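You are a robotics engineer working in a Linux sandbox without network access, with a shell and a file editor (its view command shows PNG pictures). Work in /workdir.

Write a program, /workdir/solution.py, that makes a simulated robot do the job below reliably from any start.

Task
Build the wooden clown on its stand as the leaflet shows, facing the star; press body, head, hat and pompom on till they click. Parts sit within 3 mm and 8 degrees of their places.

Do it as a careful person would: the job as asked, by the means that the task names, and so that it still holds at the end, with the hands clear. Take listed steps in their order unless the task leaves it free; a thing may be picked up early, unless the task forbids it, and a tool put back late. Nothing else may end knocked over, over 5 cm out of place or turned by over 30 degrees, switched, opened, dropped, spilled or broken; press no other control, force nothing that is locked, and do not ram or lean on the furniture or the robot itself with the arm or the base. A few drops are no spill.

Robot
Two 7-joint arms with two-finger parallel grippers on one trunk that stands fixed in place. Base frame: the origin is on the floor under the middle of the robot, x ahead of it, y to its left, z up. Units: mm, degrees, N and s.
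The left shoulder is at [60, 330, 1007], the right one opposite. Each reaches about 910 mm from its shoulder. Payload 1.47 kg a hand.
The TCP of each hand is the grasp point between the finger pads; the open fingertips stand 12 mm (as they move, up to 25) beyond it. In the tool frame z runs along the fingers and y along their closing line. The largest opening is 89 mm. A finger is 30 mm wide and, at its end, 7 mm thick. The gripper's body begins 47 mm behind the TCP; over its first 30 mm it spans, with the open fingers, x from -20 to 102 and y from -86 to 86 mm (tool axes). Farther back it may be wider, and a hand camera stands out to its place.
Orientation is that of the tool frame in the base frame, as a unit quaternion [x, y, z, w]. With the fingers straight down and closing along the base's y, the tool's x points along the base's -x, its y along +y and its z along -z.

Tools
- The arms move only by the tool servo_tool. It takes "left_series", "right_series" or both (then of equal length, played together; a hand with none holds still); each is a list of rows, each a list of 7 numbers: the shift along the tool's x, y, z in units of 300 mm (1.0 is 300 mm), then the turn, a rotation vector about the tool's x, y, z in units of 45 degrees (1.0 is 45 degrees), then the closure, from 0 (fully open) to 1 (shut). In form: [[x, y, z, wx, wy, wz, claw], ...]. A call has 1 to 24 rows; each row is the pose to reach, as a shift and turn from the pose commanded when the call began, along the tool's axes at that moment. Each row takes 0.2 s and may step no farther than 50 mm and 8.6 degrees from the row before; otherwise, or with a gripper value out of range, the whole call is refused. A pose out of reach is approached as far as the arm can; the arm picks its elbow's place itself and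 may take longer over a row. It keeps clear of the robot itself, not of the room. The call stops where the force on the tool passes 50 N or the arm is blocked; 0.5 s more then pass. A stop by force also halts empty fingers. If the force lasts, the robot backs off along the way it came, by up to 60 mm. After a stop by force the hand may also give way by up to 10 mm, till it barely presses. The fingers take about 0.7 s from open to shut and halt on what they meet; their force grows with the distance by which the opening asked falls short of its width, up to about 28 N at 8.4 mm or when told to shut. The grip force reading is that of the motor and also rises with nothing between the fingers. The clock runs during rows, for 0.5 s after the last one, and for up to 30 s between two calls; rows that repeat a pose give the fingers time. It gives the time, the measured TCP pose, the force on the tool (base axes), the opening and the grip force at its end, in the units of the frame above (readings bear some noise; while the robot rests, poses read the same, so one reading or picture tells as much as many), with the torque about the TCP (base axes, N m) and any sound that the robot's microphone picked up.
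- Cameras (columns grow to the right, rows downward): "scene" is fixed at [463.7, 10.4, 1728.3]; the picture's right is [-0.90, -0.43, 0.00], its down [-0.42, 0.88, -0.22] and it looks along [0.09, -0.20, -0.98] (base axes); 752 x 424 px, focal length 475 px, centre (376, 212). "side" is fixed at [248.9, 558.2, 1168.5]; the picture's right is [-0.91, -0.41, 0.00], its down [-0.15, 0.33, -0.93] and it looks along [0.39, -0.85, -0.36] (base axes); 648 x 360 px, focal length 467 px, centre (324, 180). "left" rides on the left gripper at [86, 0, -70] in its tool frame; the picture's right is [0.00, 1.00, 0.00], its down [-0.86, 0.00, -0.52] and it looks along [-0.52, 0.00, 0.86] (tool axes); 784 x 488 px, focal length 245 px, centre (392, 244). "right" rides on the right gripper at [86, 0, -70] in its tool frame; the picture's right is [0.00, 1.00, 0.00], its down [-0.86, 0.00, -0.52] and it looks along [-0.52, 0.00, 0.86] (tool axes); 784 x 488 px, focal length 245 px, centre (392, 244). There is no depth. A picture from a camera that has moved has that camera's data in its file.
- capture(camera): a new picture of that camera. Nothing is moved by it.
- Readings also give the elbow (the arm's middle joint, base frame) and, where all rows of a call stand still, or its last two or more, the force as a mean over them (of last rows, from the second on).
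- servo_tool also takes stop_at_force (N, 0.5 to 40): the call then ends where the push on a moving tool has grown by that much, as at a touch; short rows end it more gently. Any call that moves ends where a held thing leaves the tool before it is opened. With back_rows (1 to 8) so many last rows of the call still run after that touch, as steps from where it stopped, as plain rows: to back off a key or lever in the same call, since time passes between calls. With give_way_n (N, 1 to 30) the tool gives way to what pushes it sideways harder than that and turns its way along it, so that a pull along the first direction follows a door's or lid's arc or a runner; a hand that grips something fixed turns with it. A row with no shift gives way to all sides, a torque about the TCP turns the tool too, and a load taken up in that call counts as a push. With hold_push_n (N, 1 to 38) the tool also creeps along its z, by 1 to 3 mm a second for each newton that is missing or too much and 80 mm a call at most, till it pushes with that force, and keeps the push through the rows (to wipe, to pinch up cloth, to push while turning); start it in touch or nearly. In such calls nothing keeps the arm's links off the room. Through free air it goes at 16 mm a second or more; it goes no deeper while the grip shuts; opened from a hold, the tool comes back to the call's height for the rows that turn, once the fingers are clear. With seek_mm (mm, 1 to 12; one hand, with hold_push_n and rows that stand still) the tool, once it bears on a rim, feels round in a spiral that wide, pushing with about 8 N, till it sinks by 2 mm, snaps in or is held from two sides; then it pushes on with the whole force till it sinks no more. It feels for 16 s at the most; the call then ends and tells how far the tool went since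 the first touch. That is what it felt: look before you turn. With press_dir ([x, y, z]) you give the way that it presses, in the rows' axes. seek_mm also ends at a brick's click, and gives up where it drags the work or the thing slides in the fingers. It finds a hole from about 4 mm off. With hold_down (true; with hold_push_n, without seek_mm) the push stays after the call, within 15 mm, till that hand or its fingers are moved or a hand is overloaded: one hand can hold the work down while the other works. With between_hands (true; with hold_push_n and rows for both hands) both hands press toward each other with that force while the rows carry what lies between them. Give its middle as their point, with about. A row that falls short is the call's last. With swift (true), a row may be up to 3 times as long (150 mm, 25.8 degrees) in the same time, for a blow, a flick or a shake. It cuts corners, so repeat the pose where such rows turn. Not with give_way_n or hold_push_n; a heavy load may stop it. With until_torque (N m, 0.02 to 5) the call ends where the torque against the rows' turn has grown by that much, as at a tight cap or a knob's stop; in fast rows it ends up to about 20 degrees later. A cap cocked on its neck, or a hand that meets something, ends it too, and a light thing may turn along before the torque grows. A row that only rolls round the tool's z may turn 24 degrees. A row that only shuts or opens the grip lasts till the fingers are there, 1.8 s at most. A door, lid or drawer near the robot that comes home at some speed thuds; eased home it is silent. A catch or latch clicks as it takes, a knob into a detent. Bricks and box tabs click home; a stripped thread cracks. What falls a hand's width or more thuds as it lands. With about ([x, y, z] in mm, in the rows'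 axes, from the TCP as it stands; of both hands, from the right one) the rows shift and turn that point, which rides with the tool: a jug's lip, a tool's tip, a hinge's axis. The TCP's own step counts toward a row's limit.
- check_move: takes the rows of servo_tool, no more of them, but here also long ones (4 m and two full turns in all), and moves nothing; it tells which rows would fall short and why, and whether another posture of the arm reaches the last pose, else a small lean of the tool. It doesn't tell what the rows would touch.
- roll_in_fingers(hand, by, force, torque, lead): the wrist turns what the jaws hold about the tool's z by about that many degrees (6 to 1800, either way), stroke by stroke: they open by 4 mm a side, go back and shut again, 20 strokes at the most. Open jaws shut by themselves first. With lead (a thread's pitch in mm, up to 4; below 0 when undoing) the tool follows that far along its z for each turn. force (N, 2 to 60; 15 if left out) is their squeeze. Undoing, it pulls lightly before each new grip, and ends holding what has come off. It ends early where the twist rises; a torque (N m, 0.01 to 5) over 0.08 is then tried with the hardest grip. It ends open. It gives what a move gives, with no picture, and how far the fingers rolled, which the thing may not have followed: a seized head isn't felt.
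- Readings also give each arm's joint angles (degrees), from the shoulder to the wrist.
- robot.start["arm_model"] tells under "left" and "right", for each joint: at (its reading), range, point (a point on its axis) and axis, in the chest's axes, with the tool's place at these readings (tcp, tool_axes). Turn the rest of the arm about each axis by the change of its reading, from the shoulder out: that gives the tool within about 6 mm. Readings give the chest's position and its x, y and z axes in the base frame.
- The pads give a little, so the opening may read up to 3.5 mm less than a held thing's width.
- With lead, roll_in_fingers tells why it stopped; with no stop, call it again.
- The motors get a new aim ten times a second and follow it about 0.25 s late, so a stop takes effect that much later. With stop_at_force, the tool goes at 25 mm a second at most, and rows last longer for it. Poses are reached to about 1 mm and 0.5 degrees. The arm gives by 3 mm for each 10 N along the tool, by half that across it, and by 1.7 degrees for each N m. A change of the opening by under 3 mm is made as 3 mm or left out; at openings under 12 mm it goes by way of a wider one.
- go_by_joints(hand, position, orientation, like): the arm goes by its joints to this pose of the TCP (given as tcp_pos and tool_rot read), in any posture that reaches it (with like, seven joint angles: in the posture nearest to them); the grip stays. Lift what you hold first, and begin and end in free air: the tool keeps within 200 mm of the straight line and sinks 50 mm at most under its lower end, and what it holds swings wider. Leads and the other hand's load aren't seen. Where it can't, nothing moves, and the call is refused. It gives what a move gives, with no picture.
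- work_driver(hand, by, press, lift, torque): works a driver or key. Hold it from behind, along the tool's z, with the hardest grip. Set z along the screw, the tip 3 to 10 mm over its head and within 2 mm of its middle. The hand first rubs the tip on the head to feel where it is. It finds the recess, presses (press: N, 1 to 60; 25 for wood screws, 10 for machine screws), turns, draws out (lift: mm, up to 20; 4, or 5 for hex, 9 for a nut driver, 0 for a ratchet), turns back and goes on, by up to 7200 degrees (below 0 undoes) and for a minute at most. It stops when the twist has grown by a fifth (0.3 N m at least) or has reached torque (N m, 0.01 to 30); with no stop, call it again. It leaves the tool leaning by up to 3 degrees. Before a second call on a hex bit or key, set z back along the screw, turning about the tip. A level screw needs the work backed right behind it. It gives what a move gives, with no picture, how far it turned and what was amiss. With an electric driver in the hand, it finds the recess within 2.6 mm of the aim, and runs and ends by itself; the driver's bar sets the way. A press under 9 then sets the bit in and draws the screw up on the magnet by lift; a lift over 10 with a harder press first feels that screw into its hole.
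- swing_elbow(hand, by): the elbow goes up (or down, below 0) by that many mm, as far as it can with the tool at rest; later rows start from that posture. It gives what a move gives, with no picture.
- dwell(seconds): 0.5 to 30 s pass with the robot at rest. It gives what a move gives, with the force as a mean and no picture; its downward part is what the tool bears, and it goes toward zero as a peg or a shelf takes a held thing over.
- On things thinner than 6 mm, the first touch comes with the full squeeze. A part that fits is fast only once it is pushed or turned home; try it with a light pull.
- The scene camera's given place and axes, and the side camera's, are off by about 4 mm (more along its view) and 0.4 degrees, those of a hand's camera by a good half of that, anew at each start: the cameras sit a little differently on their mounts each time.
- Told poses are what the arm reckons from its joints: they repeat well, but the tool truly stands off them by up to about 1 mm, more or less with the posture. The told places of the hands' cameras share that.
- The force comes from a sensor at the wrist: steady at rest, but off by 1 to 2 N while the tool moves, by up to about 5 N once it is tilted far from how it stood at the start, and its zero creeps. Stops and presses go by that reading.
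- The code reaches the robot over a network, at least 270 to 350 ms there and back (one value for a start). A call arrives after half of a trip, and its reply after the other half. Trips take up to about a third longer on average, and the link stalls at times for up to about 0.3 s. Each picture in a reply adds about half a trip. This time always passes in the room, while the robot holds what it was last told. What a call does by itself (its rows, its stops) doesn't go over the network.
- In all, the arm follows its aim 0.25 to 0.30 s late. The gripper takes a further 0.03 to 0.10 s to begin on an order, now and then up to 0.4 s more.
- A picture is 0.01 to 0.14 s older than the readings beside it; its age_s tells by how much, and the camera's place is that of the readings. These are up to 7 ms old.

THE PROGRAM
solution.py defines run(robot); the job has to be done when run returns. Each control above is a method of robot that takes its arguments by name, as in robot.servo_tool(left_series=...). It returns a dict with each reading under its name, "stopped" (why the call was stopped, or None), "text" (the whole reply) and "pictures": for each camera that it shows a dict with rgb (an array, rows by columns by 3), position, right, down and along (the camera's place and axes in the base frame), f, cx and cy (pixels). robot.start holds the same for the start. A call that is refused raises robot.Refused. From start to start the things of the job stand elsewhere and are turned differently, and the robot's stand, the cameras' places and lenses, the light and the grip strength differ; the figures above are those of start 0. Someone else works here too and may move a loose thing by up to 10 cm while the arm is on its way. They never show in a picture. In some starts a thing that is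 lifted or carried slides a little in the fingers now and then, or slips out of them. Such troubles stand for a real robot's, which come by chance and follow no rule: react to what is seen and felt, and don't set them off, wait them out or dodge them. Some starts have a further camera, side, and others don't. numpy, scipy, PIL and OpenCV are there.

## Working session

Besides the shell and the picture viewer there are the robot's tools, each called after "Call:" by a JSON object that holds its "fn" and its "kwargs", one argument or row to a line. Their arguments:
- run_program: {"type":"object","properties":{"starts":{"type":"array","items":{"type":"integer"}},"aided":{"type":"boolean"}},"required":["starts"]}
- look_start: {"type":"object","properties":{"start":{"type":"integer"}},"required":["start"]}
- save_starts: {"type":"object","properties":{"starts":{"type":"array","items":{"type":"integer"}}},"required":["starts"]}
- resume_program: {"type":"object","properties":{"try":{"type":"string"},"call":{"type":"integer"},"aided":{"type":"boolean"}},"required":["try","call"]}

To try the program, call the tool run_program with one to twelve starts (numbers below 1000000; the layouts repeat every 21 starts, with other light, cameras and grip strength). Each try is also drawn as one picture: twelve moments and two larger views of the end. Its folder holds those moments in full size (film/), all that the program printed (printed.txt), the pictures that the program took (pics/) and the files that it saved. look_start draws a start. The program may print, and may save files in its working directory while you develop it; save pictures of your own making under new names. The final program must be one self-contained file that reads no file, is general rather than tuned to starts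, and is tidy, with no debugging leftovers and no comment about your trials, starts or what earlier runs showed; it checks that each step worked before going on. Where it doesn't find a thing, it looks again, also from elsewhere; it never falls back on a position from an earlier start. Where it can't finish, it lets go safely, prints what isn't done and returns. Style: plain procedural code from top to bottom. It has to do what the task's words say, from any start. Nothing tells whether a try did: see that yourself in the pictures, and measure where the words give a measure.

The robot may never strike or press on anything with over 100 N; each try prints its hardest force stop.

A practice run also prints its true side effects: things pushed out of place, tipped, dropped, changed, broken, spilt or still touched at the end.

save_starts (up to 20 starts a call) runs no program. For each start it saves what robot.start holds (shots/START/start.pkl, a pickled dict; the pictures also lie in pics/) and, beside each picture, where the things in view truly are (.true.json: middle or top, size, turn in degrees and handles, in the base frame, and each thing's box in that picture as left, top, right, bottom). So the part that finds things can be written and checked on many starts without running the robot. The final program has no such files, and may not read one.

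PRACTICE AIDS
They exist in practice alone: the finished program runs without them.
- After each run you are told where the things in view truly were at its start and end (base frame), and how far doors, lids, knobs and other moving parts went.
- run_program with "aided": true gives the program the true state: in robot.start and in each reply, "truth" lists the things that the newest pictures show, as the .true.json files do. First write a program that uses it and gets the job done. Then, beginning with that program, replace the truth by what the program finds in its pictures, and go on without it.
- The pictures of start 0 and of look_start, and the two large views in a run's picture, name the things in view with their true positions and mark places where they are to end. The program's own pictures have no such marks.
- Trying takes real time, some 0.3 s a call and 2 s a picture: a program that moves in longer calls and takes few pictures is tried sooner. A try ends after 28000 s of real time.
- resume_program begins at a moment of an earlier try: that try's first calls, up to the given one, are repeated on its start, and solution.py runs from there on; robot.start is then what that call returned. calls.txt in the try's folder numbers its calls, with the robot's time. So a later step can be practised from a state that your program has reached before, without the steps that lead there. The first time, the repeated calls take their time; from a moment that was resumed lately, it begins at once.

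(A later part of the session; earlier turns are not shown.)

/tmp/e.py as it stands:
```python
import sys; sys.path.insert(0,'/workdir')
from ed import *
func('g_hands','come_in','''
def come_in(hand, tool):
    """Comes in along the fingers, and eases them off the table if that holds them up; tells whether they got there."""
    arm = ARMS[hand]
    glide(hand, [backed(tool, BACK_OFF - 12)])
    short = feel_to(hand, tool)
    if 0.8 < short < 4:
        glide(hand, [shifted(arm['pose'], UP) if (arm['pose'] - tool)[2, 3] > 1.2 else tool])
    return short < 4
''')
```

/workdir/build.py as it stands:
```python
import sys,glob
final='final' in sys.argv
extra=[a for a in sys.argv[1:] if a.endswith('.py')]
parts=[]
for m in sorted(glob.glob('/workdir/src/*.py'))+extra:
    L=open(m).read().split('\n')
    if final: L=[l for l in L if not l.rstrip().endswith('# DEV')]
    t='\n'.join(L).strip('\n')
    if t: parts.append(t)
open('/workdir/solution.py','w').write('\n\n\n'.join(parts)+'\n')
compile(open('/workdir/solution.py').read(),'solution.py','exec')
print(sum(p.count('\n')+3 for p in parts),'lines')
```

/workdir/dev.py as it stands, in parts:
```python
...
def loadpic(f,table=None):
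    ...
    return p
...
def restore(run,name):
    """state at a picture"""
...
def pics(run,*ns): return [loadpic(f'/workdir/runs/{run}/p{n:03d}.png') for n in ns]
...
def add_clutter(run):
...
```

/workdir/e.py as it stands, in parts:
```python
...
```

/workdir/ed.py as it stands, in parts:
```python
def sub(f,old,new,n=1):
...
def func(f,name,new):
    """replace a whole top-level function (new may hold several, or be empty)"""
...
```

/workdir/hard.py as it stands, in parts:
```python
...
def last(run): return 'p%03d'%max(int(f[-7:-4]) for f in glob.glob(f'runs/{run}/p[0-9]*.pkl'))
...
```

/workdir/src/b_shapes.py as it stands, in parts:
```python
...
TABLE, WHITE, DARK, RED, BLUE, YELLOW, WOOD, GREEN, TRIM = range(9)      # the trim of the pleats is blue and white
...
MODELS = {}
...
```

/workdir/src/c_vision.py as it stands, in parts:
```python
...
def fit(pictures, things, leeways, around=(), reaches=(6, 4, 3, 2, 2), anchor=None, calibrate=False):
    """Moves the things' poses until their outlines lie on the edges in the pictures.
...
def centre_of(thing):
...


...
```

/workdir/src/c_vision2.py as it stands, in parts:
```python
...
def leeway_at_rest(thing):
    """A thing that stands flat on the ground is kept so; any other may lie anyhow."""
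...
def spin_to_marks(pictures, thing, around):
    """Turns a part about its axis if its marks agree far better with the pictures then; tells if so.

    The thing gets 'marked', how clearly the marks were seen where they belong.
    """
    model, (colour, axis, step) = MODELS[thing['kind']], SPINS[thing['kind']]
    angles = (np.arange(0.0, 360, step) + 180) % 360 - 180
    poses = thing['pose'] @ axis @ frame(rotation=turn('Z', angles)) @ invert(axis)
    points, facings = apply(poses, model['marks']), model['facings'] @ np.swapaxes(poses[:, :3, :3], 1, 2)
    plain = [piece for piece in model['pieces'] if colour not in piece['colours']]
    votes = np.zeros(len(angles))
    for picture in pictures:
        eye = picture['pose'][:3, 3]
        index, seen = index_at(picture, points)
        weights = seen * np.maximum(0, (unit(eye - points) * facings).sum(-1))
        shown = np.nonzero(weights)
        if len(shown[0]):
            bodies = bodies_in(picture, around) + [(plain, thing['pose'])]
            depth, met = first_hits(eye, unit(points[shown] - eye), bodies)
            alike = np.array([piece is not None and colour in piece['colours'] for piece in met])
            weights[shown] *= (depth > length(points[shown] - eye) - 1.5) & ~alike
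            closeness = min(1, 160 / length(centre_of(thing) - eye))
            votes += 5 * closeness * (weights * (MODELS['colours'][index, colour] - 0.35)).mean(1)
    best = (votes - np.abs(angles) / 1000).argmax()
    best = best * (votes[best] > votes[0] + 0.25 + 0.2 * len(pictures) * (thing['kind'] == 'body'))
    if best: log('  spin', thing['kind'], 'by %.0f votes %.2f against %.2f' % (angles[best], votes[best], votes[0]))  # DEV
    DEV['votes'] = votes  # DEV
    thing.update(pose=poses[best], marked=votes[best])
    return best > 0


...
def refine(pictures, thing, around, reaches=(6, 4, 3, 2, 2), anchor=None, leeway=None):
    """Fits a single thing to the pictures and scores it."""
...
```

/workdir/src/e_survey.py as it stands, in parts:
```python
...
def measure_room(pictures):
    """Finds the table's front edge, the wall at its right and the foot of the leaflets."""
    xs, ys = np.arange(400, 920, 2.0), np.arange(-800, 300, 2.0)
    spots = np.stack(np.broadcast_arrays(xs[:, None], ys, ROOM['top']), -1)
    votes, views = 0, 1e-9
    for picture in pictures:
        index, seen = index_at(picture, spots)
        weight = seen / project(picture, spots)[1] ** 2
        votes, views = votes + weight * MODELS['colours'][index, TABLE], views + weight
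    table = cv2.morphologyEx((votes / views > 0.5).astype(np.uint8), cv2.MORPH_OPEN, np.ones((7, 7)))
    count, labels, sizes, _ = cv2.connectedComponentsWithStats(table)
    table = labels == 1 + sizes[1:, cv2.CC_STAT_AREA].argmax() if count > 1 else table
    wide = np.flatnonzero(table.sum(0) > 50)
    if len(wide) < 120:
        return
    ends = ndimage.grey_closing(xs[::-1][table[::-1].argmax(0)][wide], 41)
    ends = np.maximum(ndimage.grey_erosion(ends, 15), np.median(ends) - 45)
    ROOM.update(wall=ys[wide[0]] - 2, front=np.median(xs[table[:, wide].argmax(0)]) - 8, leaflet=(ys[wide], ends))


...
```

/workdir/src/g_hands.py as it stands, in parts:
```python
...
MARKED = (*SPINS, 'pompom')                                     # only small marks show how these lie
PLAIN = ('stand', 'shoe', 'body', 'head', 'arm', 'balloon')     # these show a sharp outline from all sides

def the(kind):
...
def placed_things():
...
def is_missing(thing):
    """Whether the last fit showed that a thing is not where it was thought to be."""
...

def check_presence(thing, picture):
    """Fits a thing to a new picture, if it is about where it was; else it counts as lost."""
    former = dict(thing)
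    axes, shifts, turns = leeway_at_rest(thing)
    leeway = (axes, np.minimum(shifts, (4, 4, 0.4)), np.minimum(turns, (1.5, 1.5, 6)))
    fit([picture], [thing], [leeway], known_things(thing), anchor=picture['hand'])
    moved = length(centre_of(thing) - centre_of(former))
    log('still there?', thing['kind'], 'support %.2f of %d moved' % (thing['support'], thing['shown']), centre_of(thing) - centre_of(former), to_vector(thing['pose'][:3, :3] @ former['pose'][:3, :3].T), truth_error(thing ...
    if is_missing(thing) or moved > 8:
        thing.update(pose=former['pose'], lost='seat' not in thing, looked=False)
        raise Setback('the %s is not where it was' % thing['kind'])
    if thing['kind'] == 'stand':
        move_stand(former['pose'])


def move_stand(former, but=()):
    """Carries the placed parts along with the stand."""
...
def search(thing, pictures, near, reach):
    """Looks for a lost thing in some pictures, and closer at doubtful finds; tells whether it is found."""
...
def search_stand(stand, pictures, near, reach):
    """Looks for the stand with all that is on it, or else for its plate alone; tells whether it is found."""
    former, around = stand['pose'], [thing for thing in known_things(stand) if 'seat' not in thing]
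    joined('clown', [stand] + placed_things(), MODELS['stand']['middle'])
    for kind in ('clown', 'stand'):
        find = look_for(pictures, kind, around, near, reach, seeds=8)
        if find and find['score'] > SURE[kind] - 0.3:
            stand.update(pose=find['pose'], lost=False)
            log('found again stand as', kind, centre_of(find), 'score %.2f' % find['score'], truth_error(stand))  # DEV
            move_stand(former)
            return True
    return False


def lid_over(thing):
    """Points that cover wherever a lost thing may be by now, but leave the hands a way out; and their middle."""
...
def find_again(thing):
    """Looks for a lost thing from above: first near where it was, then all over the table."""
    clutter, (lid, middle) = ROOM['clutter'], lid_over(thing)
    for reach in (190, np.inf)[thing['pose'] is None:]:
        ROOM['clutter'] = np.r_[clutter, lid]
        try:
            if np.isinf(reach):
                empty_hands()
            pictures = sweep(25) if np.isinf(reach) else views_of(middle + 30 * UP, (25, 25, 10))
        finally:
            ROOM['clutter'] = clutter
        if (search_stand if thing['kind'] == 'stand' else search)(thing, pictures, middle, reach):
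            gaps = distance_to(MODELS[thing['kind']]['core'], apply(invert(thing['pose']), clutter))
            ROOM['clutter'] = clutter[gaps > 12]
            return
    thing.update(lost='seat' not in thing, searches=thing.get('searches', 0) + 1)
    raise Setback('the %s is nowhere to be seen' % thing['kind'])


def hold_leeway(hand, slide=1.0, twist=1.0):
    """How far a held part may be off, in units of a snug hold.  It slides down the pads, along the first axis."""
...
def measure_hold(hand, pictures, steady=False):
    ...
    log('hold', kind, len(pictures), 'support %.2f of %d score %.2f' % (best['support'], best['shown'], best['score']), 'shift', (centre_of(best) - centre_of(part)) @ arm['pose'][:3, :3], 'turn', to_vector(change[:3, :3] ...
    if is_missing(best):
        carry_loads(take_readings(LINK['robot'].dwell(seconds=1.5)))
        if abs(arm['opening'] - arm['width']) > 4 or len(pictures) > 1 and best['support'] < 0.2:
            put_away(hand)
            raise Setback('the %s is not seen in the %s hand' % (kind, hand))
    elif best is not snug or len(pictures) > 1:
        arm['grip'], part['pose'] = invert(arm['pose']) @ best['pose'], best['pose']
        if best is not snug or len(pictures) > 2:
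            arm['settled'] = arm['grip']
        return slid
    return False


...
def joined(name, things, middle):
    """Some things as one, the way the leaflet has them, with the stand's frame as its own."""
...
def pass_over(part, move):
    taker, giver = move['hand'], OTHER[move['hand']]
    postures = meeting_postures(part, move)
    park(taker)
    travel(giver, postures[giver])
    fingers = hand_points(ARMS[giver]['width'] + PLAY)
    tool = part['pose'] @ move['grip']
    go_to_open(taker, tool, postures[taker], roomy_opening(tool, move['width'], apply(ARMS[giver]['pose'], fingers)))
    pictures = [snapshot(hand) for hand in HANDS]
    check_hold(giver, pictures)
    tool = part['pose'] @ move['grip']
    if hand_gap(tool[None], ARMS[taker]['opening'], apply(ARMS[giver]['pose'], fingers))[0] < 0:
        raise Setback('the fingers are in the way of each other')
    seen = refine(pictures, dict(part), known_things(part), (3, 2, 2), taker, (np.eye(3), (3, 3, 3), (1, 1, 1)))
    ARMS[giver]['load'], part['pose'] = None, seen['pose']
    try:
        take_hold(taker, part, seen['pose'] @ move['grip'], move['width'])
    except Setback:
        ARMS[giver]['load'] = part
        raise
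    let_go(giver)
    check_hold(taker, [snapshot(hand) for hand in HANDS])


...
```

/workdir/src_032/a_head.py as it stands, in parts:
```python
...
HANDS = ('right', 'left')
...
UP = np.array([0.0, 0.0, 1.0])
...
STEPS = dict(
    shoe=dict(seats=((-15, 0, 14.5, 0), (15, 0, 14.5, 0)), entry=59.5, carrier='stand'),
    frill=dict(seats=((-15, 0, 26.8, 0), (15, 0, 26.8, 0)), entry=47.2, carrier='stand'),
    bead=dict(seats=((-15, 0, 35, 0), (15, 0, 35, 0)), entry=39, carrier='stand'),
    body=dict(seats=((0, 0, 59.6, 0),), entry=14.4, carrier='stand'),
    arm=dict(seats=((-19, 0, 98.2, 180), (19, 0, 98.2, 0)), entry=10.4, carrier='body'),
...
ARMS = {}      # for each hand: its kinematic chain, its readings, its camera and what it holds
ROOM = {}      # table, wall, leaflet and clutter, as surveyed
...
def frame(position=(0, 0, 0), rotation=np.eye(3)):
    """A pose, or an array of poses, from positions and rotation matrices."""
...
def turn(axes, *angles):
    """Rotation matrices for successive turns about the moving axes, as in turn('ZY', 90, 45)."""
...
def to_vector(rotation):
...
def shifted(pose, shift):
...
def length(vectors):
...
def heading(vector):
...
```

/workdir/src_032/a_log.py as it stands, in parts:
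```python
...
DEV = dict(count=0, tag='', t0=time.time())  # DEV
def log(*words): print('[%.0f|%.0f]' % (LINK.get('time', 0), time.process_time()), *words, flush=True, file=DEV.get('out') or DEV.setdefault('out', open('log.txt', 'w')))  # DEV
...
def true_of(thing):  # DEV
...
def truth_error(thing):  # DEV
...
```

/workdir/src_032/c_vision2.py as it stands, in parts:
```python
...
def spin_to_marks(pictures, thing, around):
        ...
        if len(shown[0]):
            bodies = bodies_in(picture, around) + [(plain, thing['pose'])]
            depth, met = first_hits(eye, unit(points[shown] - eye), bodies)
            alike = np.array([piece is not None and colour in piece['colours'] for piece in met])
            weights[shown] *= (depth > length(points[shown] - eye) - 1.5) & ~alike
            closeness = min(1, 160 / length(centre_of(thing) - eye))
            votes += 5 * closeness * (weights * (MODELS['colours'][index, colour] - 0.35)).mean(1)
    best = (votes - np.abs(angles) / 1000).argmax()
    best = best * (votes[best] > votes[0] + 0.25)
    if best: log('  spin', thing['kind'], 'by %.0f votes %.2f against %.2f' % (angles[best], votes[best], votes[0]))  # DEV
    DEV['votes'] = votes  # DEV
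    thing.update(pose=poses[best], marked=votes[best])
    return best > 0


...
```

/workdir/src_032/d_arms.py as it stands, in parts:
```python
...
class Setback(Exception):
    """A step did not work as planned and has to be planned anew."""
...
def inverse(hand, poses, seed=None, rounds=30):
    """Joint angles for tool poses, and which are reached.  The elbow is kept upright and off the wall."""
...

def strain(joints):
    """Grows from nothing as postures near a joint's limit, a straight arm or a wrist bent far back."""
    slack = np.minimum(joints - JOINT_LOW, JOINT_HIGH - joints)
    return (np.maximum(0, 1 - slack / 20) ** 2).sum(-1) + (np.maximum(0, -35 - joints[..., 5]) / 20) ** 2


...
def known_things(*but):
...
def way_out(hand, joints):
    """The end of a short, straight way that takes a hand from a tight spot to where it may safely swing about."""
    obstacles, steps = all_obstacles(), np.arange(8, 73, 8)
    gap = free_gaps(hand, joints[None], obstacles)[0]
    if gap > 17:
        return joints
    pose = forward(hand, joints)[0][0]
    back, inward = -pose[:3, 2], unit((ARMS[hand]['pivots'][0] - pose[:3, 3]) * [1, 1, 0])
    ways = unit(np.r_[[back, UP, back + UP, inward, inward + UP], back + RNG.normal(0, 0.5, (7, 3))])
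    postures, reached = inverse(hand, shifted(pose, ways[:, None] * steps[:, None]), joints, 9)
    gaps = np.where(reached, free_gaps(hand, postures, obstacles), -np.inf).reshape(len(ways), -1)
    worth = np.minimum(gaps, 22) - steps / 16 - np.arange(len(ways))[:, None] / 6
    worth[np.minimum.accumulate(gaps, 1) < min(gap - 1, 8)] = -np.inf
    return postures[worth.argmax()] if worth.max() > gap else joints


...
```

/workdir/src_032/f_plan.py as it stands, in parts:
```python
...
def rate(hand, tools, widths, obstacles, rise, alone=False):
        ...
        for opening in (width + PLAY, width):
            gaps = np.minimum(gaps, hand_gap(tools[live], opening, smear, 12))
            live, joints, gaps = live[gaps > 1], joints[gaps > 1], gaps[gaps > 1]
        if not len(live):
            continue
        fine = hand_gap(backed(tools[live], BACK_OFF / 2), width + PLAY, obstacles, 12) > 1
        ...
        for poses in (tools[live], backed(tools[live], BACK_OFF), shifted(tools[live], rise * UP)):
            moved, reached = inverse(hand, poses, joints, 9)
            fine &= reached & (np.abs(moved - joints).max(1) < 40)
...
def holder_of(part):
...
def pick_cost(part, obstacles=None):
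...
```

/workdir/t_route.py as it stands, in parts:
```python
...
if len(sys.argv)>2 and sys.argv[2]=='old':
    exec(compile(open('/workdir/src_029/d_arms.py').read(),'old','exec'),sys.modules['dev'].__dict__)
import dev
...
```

```bash
cd /workdir && cp -r src src_034 && cat > e1.py <<'E'
from ed import *
func('g_hands.py','check_presence','''def clown_so_far():
    """The stand with all that is on it as one thing, and the things besides."""
    stand = the('stand')
    on_it = [thing for thing in known_things() if 'seat' in thing]
    return joined('clown', [stand] + on_it, MODELS['stand']['middle']), known_things(stand, *on_it)


def is_there(thing, pictures):
    """Fits a thing to new pictures, if it is about where it was; tells whether it is.

    As the stand is often hidden, it is judged with all that is on it.
    """
    axes, shifts, turns = leeway_at_rest(thing)
    leeway = (axes, np.minimum(shifts, (4, 4, 0.4)), np.minimum(turns, (1.5, 1.5, 6)))
    finds = [(dict(thing), known_things(thing))] + ([clown_so_far()] if thing['kind'] == 'stand' else [])
    for find, around in finds:
        fit(pictures, [find], [leeway], around, anchor=pictures[0]['hand'])
    log('still there?', thing['kind'], 'support %.2f of %d moved' % (find['support'], find['shown']), centre_of(finds[0][0]) - centre_of(thing), to_vector(finds[0][0]['pose'][:3, :3] @ thing['pose'][:3, :3].T), truth_error(finds[0][0]))  # DEV
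    if is_missing(find) or length(centre_of(find) - centre_of(thing)) > 8:
        return False
    former, thing['pose'] = thing['pose'], finds[0][0]['pose']
    if thing['kind'] == 'stand':
        move_stand(former)
    return True


def check_presence(thing, picture):
    if not is_there(thing, [picture]):
        thing.update(lost='seat' not in thing, looked=False)
        raise Setback('the %s is not where it was' % thing['kind'])
''')
sub('g_hands.py',"""    former, around = stand['pose'], [thing for thing in known_things(stand) if 'seat' not in thing]
    joined('clown', [stand] + placed_things(), MODELS['stand']['middle'])
""","""    former, around = stand['pose'], clown_so_far()[1]
""")
sub('g_hands.py',"""PLAIN = ('stand', 'shoe', 'body', 'head', 'arm', 'balloon')     # these show a sharp outline from all sides""",
"""PLAIN = ('stand', 'clown', 'shoe', 'body', 'head', 'arm', 'balloon')    # these show a sharp outline from all sides""")
sub('g_hands.py',"""    clutter, (lid, middle) = ROOM['clutter'], lid_over(thing)
""","""    clutter, stand, (lid, middle) = ROOM['clutter'], the('stand'), lid_over(thing)
""")
sub('g_hands.py',"""        if (search_stand if thing['kind'] == 'stand' else search)(thing, pictures, middle, reach):""",
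"""        if pictures and not stand.get('lost') and not is_there(stand, pictures):
            stand['lost'] = not search_stand(stand, pictures, centre_of(stand), 190)
        if (search_stand if thing is stand else search)(thing, pictures, middle, reach):""")
sub('g_hands.py',"""        if best is not snug or len(pictures) > 2:
            arm['settled']""","""        if best is not snug or len(pictures) > 2 or slid:
            arm['settled']""")
sub('g_hands.py',"""    seen = refine(pictures, dict(part), known_things(part), (3, 2, 2), taker, (np.eye(3), (3, 3, 3), (1, 1, 1)))
""","""    seen = dict(part)
    fit(pictures, [seen], [(np.eye(3), (3, 3, 3), (1, 1, 1))], known_things(part), (3, 2, 2), taker)
""")
sub('c_vision2.py',"""    model, (colour, axis, step) = MODELS""","""    model, (colour, axis, step, least) = MODELS""")
sub('c_vision2.py',"""[index, colour] - 0.35)).mean(1)""","""[index, colour] - least)).mean(1)""")
sub('c_vision2.py',"""votes[0] + 0.25 + 0.2 * len(pictures) * (thing['kind'] == 'body'))""","""votes[0] + 0.25)""")
sub('e_survey.py',"""wall=ys[wide[0]] - 2,""","""wall=ys[wide[0]] + 2,""")
sub('d_arms.py',"""def strain(joints):""",'''def glided(hand, poses, joints):
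    """Like inverse, for poses to which the tool glides from some postures: the elbow then goes where it will."""
    return inverse(hand, poses, joints, 6)


def strain(joints):''')
sub('d_arms.py',"""inverse(hand, shifted(pose, ways[:, None] * steps[:, None]), joints, 9)""","""glided(hand, shifted(pose, ways[:, None] * steps[:, None]), joints)""")
sub('f_plan.py',"""inverse(hand, poses, joints, 9)""","""glided(hand, poses, joints)""")
E
./py e1.py; sed -n 1,22p src/b_shapes.py; grep -n "inverse(" src/*.py | cut -c1-150
```

```text
# ---------------------------------------------------------------- shapes

TABLE, WHITE, DARK, RED, BLUE, YELLOW, WOOD, GREEN, TRIM = range(9)      # the trim of the pleats is blue and white
HOLE = ()
MODELS = {}
RACK_HOLES = (82, 10, -75)       # along the rack; the balloon comes in the first
# What is firm in the pleated and the fuzzy parts, as (radius, height) rings.
CORES = dict(frill=[(12.9, 0), (12.9, 8)], ruff=[(26.5, 0), (26.5, 8)], hair=[(22, 0), (22, 8)],
             pompom=[(4.8, 0), (8.5, 5.3), (8.4, 8), (6.7, 13), (2.5, 15.8)])
PLEATED = ('frill', 'ruff')
# Parts that look much the same after a turn: the colour of their marks, a frame with z along the axis, the least turn.
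SPINS = dict(arm=(WOOD, frame(8 * UP, turn('Y', 90)), 6), head=(RED, frame(), 6), body=(YELLOW, frame(), 180))


def solid(colours, corners, weight=1.0, rough=0.25):
    """A convex piece of a model.  Its outline, true to about rough mm, counts in a fit with some weight."""
    corners = np.asarray(corners, float)
    hull = ConvexHull(corners)
    middle = (corners.min(0) + corners.max(0)) / 2
    return dict(colours=colours, corners=corners, weight=weight, rough=rough, faces=corners[hull.simplices],
                normals=hull.equations[:, :3], planes=np.unique(hull.equations.round(5), axis=0),
                middle=middle, radius=length(corners - middle).max())
src/d_arms.py:59:def inverse(hand, poses, seed=None, rounds=30):
src/d_arms.py:247:    postures, reached = inverse(hand, shifted(pose, ways[:, None] * steps[:, None]), joints, 9)
src/d_arms.py:270:    raised, reached = inverse(hand, np.array(raised), np.tile(ends, (len(RAISES), 1)), 14)
src/d_arms.py:280:        near, reached = inverse(hand, frame(spots, forward(hand, between)[0][:, :3, :3]), between, 14)
src/e_survey.py:19:            aside = inverse(OTHER[hand], aside, other['joints'])[0][0]
src/e_survey.py:95:    joints, reached = inverse(hand, poses)
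src/e_survey.py:150:                joints, reached = inverse(hand, pose)
src/e_survey.py:178:        ARMS[hand]['parked'] = inverse(hand, PARKING[hand])[0][0]
src/f_plan.py:112:        joints, reached = inverse(hand, tools[live])
src/f_plan.py:123:            moved, reached = inverse(hand, poses, joints, 9)
src/g_hands.py:364:    joints, reached = inverse(hand, pose, posture, 14)
src/g_hands.py:709:    coming = inverse(hand, np.array([tool, backed(tool, BACK_OFF)]), move['posture'], 14)[0]Traceback (most recent call last):
  File "/workdir/e1.py", line 2, in <module>
    func('g_hands.py','check_presence','''def clown_so_far():
    ~~~~^^^^^^^^^^^^^^^^^^^^^^^^^^^^^^^^^^^^^^^^^^^^^^^^^^^^^
        """The stand with all that is on it as one thing, and the things besides."""
        ^^^^^^^^^^^^^^^^^^^^^^^^^^^^^^^^^^^^^^^^^^^^^^^^^^^^^^^^^^^^^^^^^^^^^^^^^^^^
    ...<27 lines>...
            raise Setback('the %s is not where it was' % thing['kind'])
            ^^^^^^^^^^^^^^^^^^^^^^^^^^^^^^^^^^^^^^^^^^^^^^^^^^^^^^^^^^^
    ''')
    ^^^^
  File "/workdir/ed.py", line 9, in func
    p='/workdir/src/'+f+'.py'; s=open(p).read()
                                 ~~~~^^^
FileNotFoundError: [Errno 2] No such file or directory: '/workdir/src/g_hands.py.py'
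```

```bash
cd /workdir && sed -i -E "s/'([a-h]_[a-z0-9]+)\.py'/'\1'/" e1.py && cat >> e1.py <<'E'
sub('b_shapes',"""# Parts that look much the same after a turn: the colour of their marks, a frame with z along the axis, the least turn.
SPINS = dict(arm=(WOOD, frame(8 * UP, turn('Y', 90)), 6), head=(RED, frame(), 6), body=(YELLOW, frame(), 180))
""","""# Parts that look much the same after a turn: the colour of their marks, a frame with z along the axis,
# the least turn, and the least share of that colour that speaks for a mark.
SPINS = dict(arm=(WOOD, frame(8 * UP, turn('Y', 90)), 6, 0.35), head=(RED, frame(), 6, 0.35),
             body=(YELLOW, frame(), 180, 0.2))
""")
E
./py e1.py && ./py e.py >/dev/null; cat > e2.py <<'E'
from dev import *
restore('034_start20','p110'); P=pics('034_start20',108,109,110)
stand,body=the('stand'),the('body'); print(body.get('lost'),centre_of(body))
print(is_there(stand,P)); print(search_stand(stand,P,centre_of(stand),190))
import builtins
def inspect(f): print('would inspect',centre_of(f),f['score'])
for k in range(3):
    body['lost']=True
    print(search(body,P,centre_of(body),190),truth_error(body))
E
./py e2.py | cut -c1-150
```

```text
True [697.35 -23.28 828.07]
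[0|2] still there? stand support 0.11 of 2352 moved [-0.31  0.55  0.  ] [-0.    0.   -1.55] <err [ -9.01 -13.57  -0.48] tilt 0/0 yaw 0>
False
[0|5]   candidate clown [707.55   9.35 750.08] tilt 0 score 0.83 support 0.57
[0|5]   candidate clown [707.56   9.35 750.08] tilt 0 score 0.83 support 0.57
[0|5] found again stand as clown [707.56   9.35 750.08] score 0.83 <err [-0.31  0.28 -0.45] tilt 0/0 yaw 0>
True
[0|9]   candidate body [697.19 -20.19 770.91] tilt 83 score 0.59 support 0.29
[0|9]   candidate body [706.66 -28.31 769.89] tilt 104 score 0.82 support 0.26
[0|9]   candidate body [695.23 -28.42 768.21] tilt 109 score 0.66 support 0.24
[0|9]   candidate body [695.1  -28.31 767.98] tilt 109 score 0.68 support 0.24
[0|9]   candidate body [697.87 -25.12 759.47] tilt 89 score 0.38 support 0.19
[0|9]   candidate body [691.05 -16.35 758.6 ] tilt 87 score 0.07 support 0.18
[0|9]   candidate body [713.83 -22.79 758.47] tilt 86 score 0.39 support 0.15
[0|9]   candidate body [706.84 -24.85 757.28] tilt 95 score 0.23 support 0.12
[0|9]   candidate body [705.35 -25.78 763.01] tilt 141 score 0.66 support 0.28
[0|9]   candidate body [695.42 -15.97 758.54] tilt 90 score 0.05 support 0.12
[0|13]   candidate body [702.3  -15.82 784.22] tilt 70 score 0.94 support 0.36
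[0|13]   candidate body [702.32 -19.61 776.29] tilt 80 score 0.86 support 0.29
[0|13]   candidate body [703.43 -19.75 774.49] tilt 92 score 0.92 support 0.42
[0|13]   candidate body [703.56 -17.2  778.63] tilt 84 score 0.95 support 0.35
[0|13]   candidate body [703.46 -18.1  778.01] tilt 97 score 0.85 support 0.37
[0|13]   candidate body [701.76 -24.29 774.1 ] tilt 90 score 0.83 support 0.30
[0|13]   candidate body [701.69 -24.41 773.83] tilt 90 score 0.85 support 0.28
[0|13]   candidate body [704.09 -22.8  778.25] tilt 65 score 0.80 support 0.27
[0|13]   candidate body [706.33 -26.74 782.01] tilt 137 score 1.28 support 0.75
[0|13]   candidate body [703.13 -25.04 776.42] tilt 80 score 0.69 support 0.19
[0|14] route right by [0, np.int32(4), np.int32(1)] of 47 tries 3 room 20Traceback (most recent call last):
  File "/workdir/src/d_arms.py", line 380, in travel
    reply = take_readings(LINK['robot'].go_by_joints(
                          ~~~~^^^^^^^^^
KeyError: 'robot'

During handling of the above exception, another exception occurred:

Traceback (most recent call last):
  File "/workdir/e2.py", line 9, in <module>
    print(search(body,P,centre_of(body),190),truth_error(body))
          ~~~~~~^^^^^^^^^^^^^^^^^^^^^^^^^^^^
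  File "/workdir/src/g_hands.py", line 143, in search
    inspect(find)
    ~~~~~~~^^^^^^
  File "/workdir/src/g_hands.py", line 108, in inspect
    pictures = views_of(centre_of(part), slopes, [part])
  File "/workdir/src/g_hands.py", line 59, in views_of
    pictures.append(watch(hand, spot, aim(azimuth, slope)[:, 2], things, pictures))
                    ~~~~~^^^^^^^^^^^^^^^^^^^^^^^^^^^^^^^^^^^^^^^^^^^^^^^^^^^^^^^^^
  File "/workdir/src/e_survey.py", line 133, in watch
    travel(hand, posture, 40 + 5 * i)
    ~~~~~~^^^^^^^^^^^^^^^^^^^^^^^^^^^
  File "/workdir/src/d_arms.py", line 384, in travel
    except LINK['robot'].Refused:
           ~~~~^^^^^^^^^
KeyError: 'robot'
```

```bash
cd /workdir && cat > e.py <<'E'
from dev import *
DEV['out']=open('/dev/null','w')
R=[]
for run in sorted(glob.glob('runs/03[04]_start*')):
    run=run[5:]
    for f in sorted(glob.glob(f'runs/{run}/p*.pkl'))[12:]:
        s=pickle.load(open(f,'rb'))
        if not s['tag'].startswith('body'): continue
        restore(run,os.path.basename(f)[:-4]); b=the('body')
        if b.get('lost'): continue
        t=true_of(b)[0]
        if t is not None and abs((heading(b['pose'][:3,0])-t['yaw']+180)%360-180)>90: b['pose']=b['pose']@frame(rotation=turn('Z',180))
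        p=loadpic(f[:-4]+'.png')
        spin_to_marks([p],dict(b),known_things(b)); v=DEV['votes']; R.append(v)
        if v[1]>v[0]+0.02: print(f,s['tag'],v)
R=np.array(R); print(len(R),np.percentile(R[:,0]-R[:,1],[0,5,25,50,75,95,100]))
E
./py e.py
```

```text
runs/030_start121/p128.pkl body mount [-0.15  0.  ]
runs/030_start122/p116.pkl body mount [-0.12  0.  ]
runs/030_start124/p128.pkl body mount [-0.07 -0.04]
runs/030_start125/p123.pkl body mount [-0.11  0.  ]
runs/030_start125/p125.pkl body mount [-0.08  0.  ]
runs/030_start125/p128.pkl body mount [-0.11  0.  ]
runs/030_start126/p101.pkl body mount [-0.05  0.  ]
runs/030_start126/p104.pkl body mount [-0.16  0.  ]
runs/030_start130/p101.pkl body mount [-0.07 -0.01]
runs/030_start130/p104.pkl body mount [-0.06  0.  ]
runs/030_start132/p114.pkl body mount [-0.06  0.  ]
runs/030_start132/p115.pkl body mount [-0.19  0.  ]
runs/034_start2/p111.pkl body set down [-0.44  0.  ]
332 [-0.44  0.    0.    0.08  0.45  0.78  1.3 ]
```

```bash
cd /workdir && cat > e.py <<'E'
from dev import *
DEV['out']=open('/dev/null','w')
R=[]
for run in sys.argv[1:]:
    run=run[5:]
    L=open(f'runs/{run}/log.txt').read().split('\n'); last=[]
    for l in L:
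        w=l.split()
        if len(w)>2 and w[1]=='picture': last.append(int(w[2][1:]))
        if '] hold body' not in l: continue
        n=int(w[3]); ns=last[-n:]
        restore(run,'p%03d'%ns[-1]); b=the('body'); h=holder_of(b)
        if not h: continue
        t=true_of(b)[0]
        if t is not None and abs((heading(b['pose'][:3,0])-t['yaw']+180)%360-180)>90: b['pose']=b['pose']@frame(rotation=turn('Z',180))
        P=pics(run,*ns)
        fit(P,[b],[hold_leeway(h)],known_things(b),(4,3,2,2),h)
        spin_to_marks(P,dict(b),known_things(b)); v=DEV['votes']; R.append(v)
        if v[1]>v[0]+0.01: print(run,ns,v,'support %.2f'%b['support'])
R=np.array(R); print(len(R),np.percentile(R[:,0]-R[:,1],[0,5,25,50,75,95,100]))
E
(./py e.py runs/030_start* & ./py e.py runs/029_start* runs/034_start*; wait)
```

```text
69 [0.   0.   0.   0.37 0.51 1.05 1.53]
94 [0.   0.   0.   0.39 0.57 1.19 1.73]
```

```bash
cd /workdir && awk 'length>120' src/*.py | grep -v "# DEV"; ./py unused.py; cat > e.py <<'E'
from dev import *
DEV['out']=open('/dev/null','w')
import dev
new=glided
def old(hand,poses,joints): return inverse(hand,poses,joints,9)
for run in sys.argv[1:]:
    run=run[5:]
    restore(run,'p013'); add_clutter(run); 
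    for h in HANDS: ARMS[h]['joints']=ARMS[h]['parked']; ARMS[h]['load']=None
    out=[]
    for t in known_things():
        if t['kind'] in STEPS and centre_of(t)[1]<-200:
            c=[]
            for g in (old,new):
                dev.glided=g; c.append(pick_cost(t))
            out.append('%s %.1f/%.1f'%(t['kind'],*c))
    print(run,ROOM['wall'],' '.join(out),flush=True)
E
(./py e.py runs/030_start12[1-6] & ./py e.py runs/030_start12[7-9] runs/030_start13*; wait)
```

```text
unused top ['json']
attempt UNDEFINED {'traceback'}
030_start121 -490.0 body 1.0/1.1 ruff 1.1/1.2 hair 1.1/1.1 frill 2.0/2.0 pompom 1.1/1.1
030_start122 -488.0 body 0.4/0.4 head 0.3/0.3 hat 1.1/1.1 shoe 1.2/1.2
030_start127 -588.0 body 1.2/1.2 head 0.6/0.6 ruff 1.1/1.1 hair 1.1/1.1 hat 1.1/1.1 arm 1.2/1.2 arm 1.6/1.6 bead 0.6/0.6 pompom 1.1/1.1
030_start123 -490.0 body 0.6/0.6 head 0.3/0.3 hat 1.1/1.1 shoe 1.2/1.2
030_start128 -540.0 body 0.7/0.7 head 0.4/0.4 ruff 1.1/1.1 hair 1.1/1.1
030_start124 -490.0 body 0.6/0.6 head 0.4/0.4 hair 1.1/1.1 arm 1.1/1.1
030_start125 -490.0 hat 1.1/1.1 shoe 1.1/1.1 shoe 1.1/1.1
030_start129 -538.0 head 0.3/0.3 ruff 1.1/1.1 hair 1.1/1.2 hat 1.1/1.1 bead 0.6/0.6 pompom 1.1/1.1
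030_start126 -588.0 head 0.4/0.4 ruff 1.1/1.1 hair 1.1/1.1 hat 1.1/1.1 shoe 1.3/1.3 bead 0.6/0.6 frill 1.1/1.1 pompom 1.1/1.1
030_start130 -540.0 body 0.6/0.6 head 0.3/0.3 ruff 1.1/1.1 hat 1.1/1.1 shoe 3.9/4.2 frill 1.1/1.1
030_start131 -488.0 body 0.6/0.6 head 0.3/0.3 hair 1.1/1.1 shoe 1.3/1.3
030_start132 -490.0 body 0.6/0.6 head 0.5/0.5 hair 1.1/1.1 bead 0.6/0.6 hat 1.1/1.1
```

```bash
cd /workdir && ./py build.py && cp -r src src_035 && df -h /workdir | tail -1
```

```text
3081 lines
/dev/vda        252G   35G   48G  42% /
```

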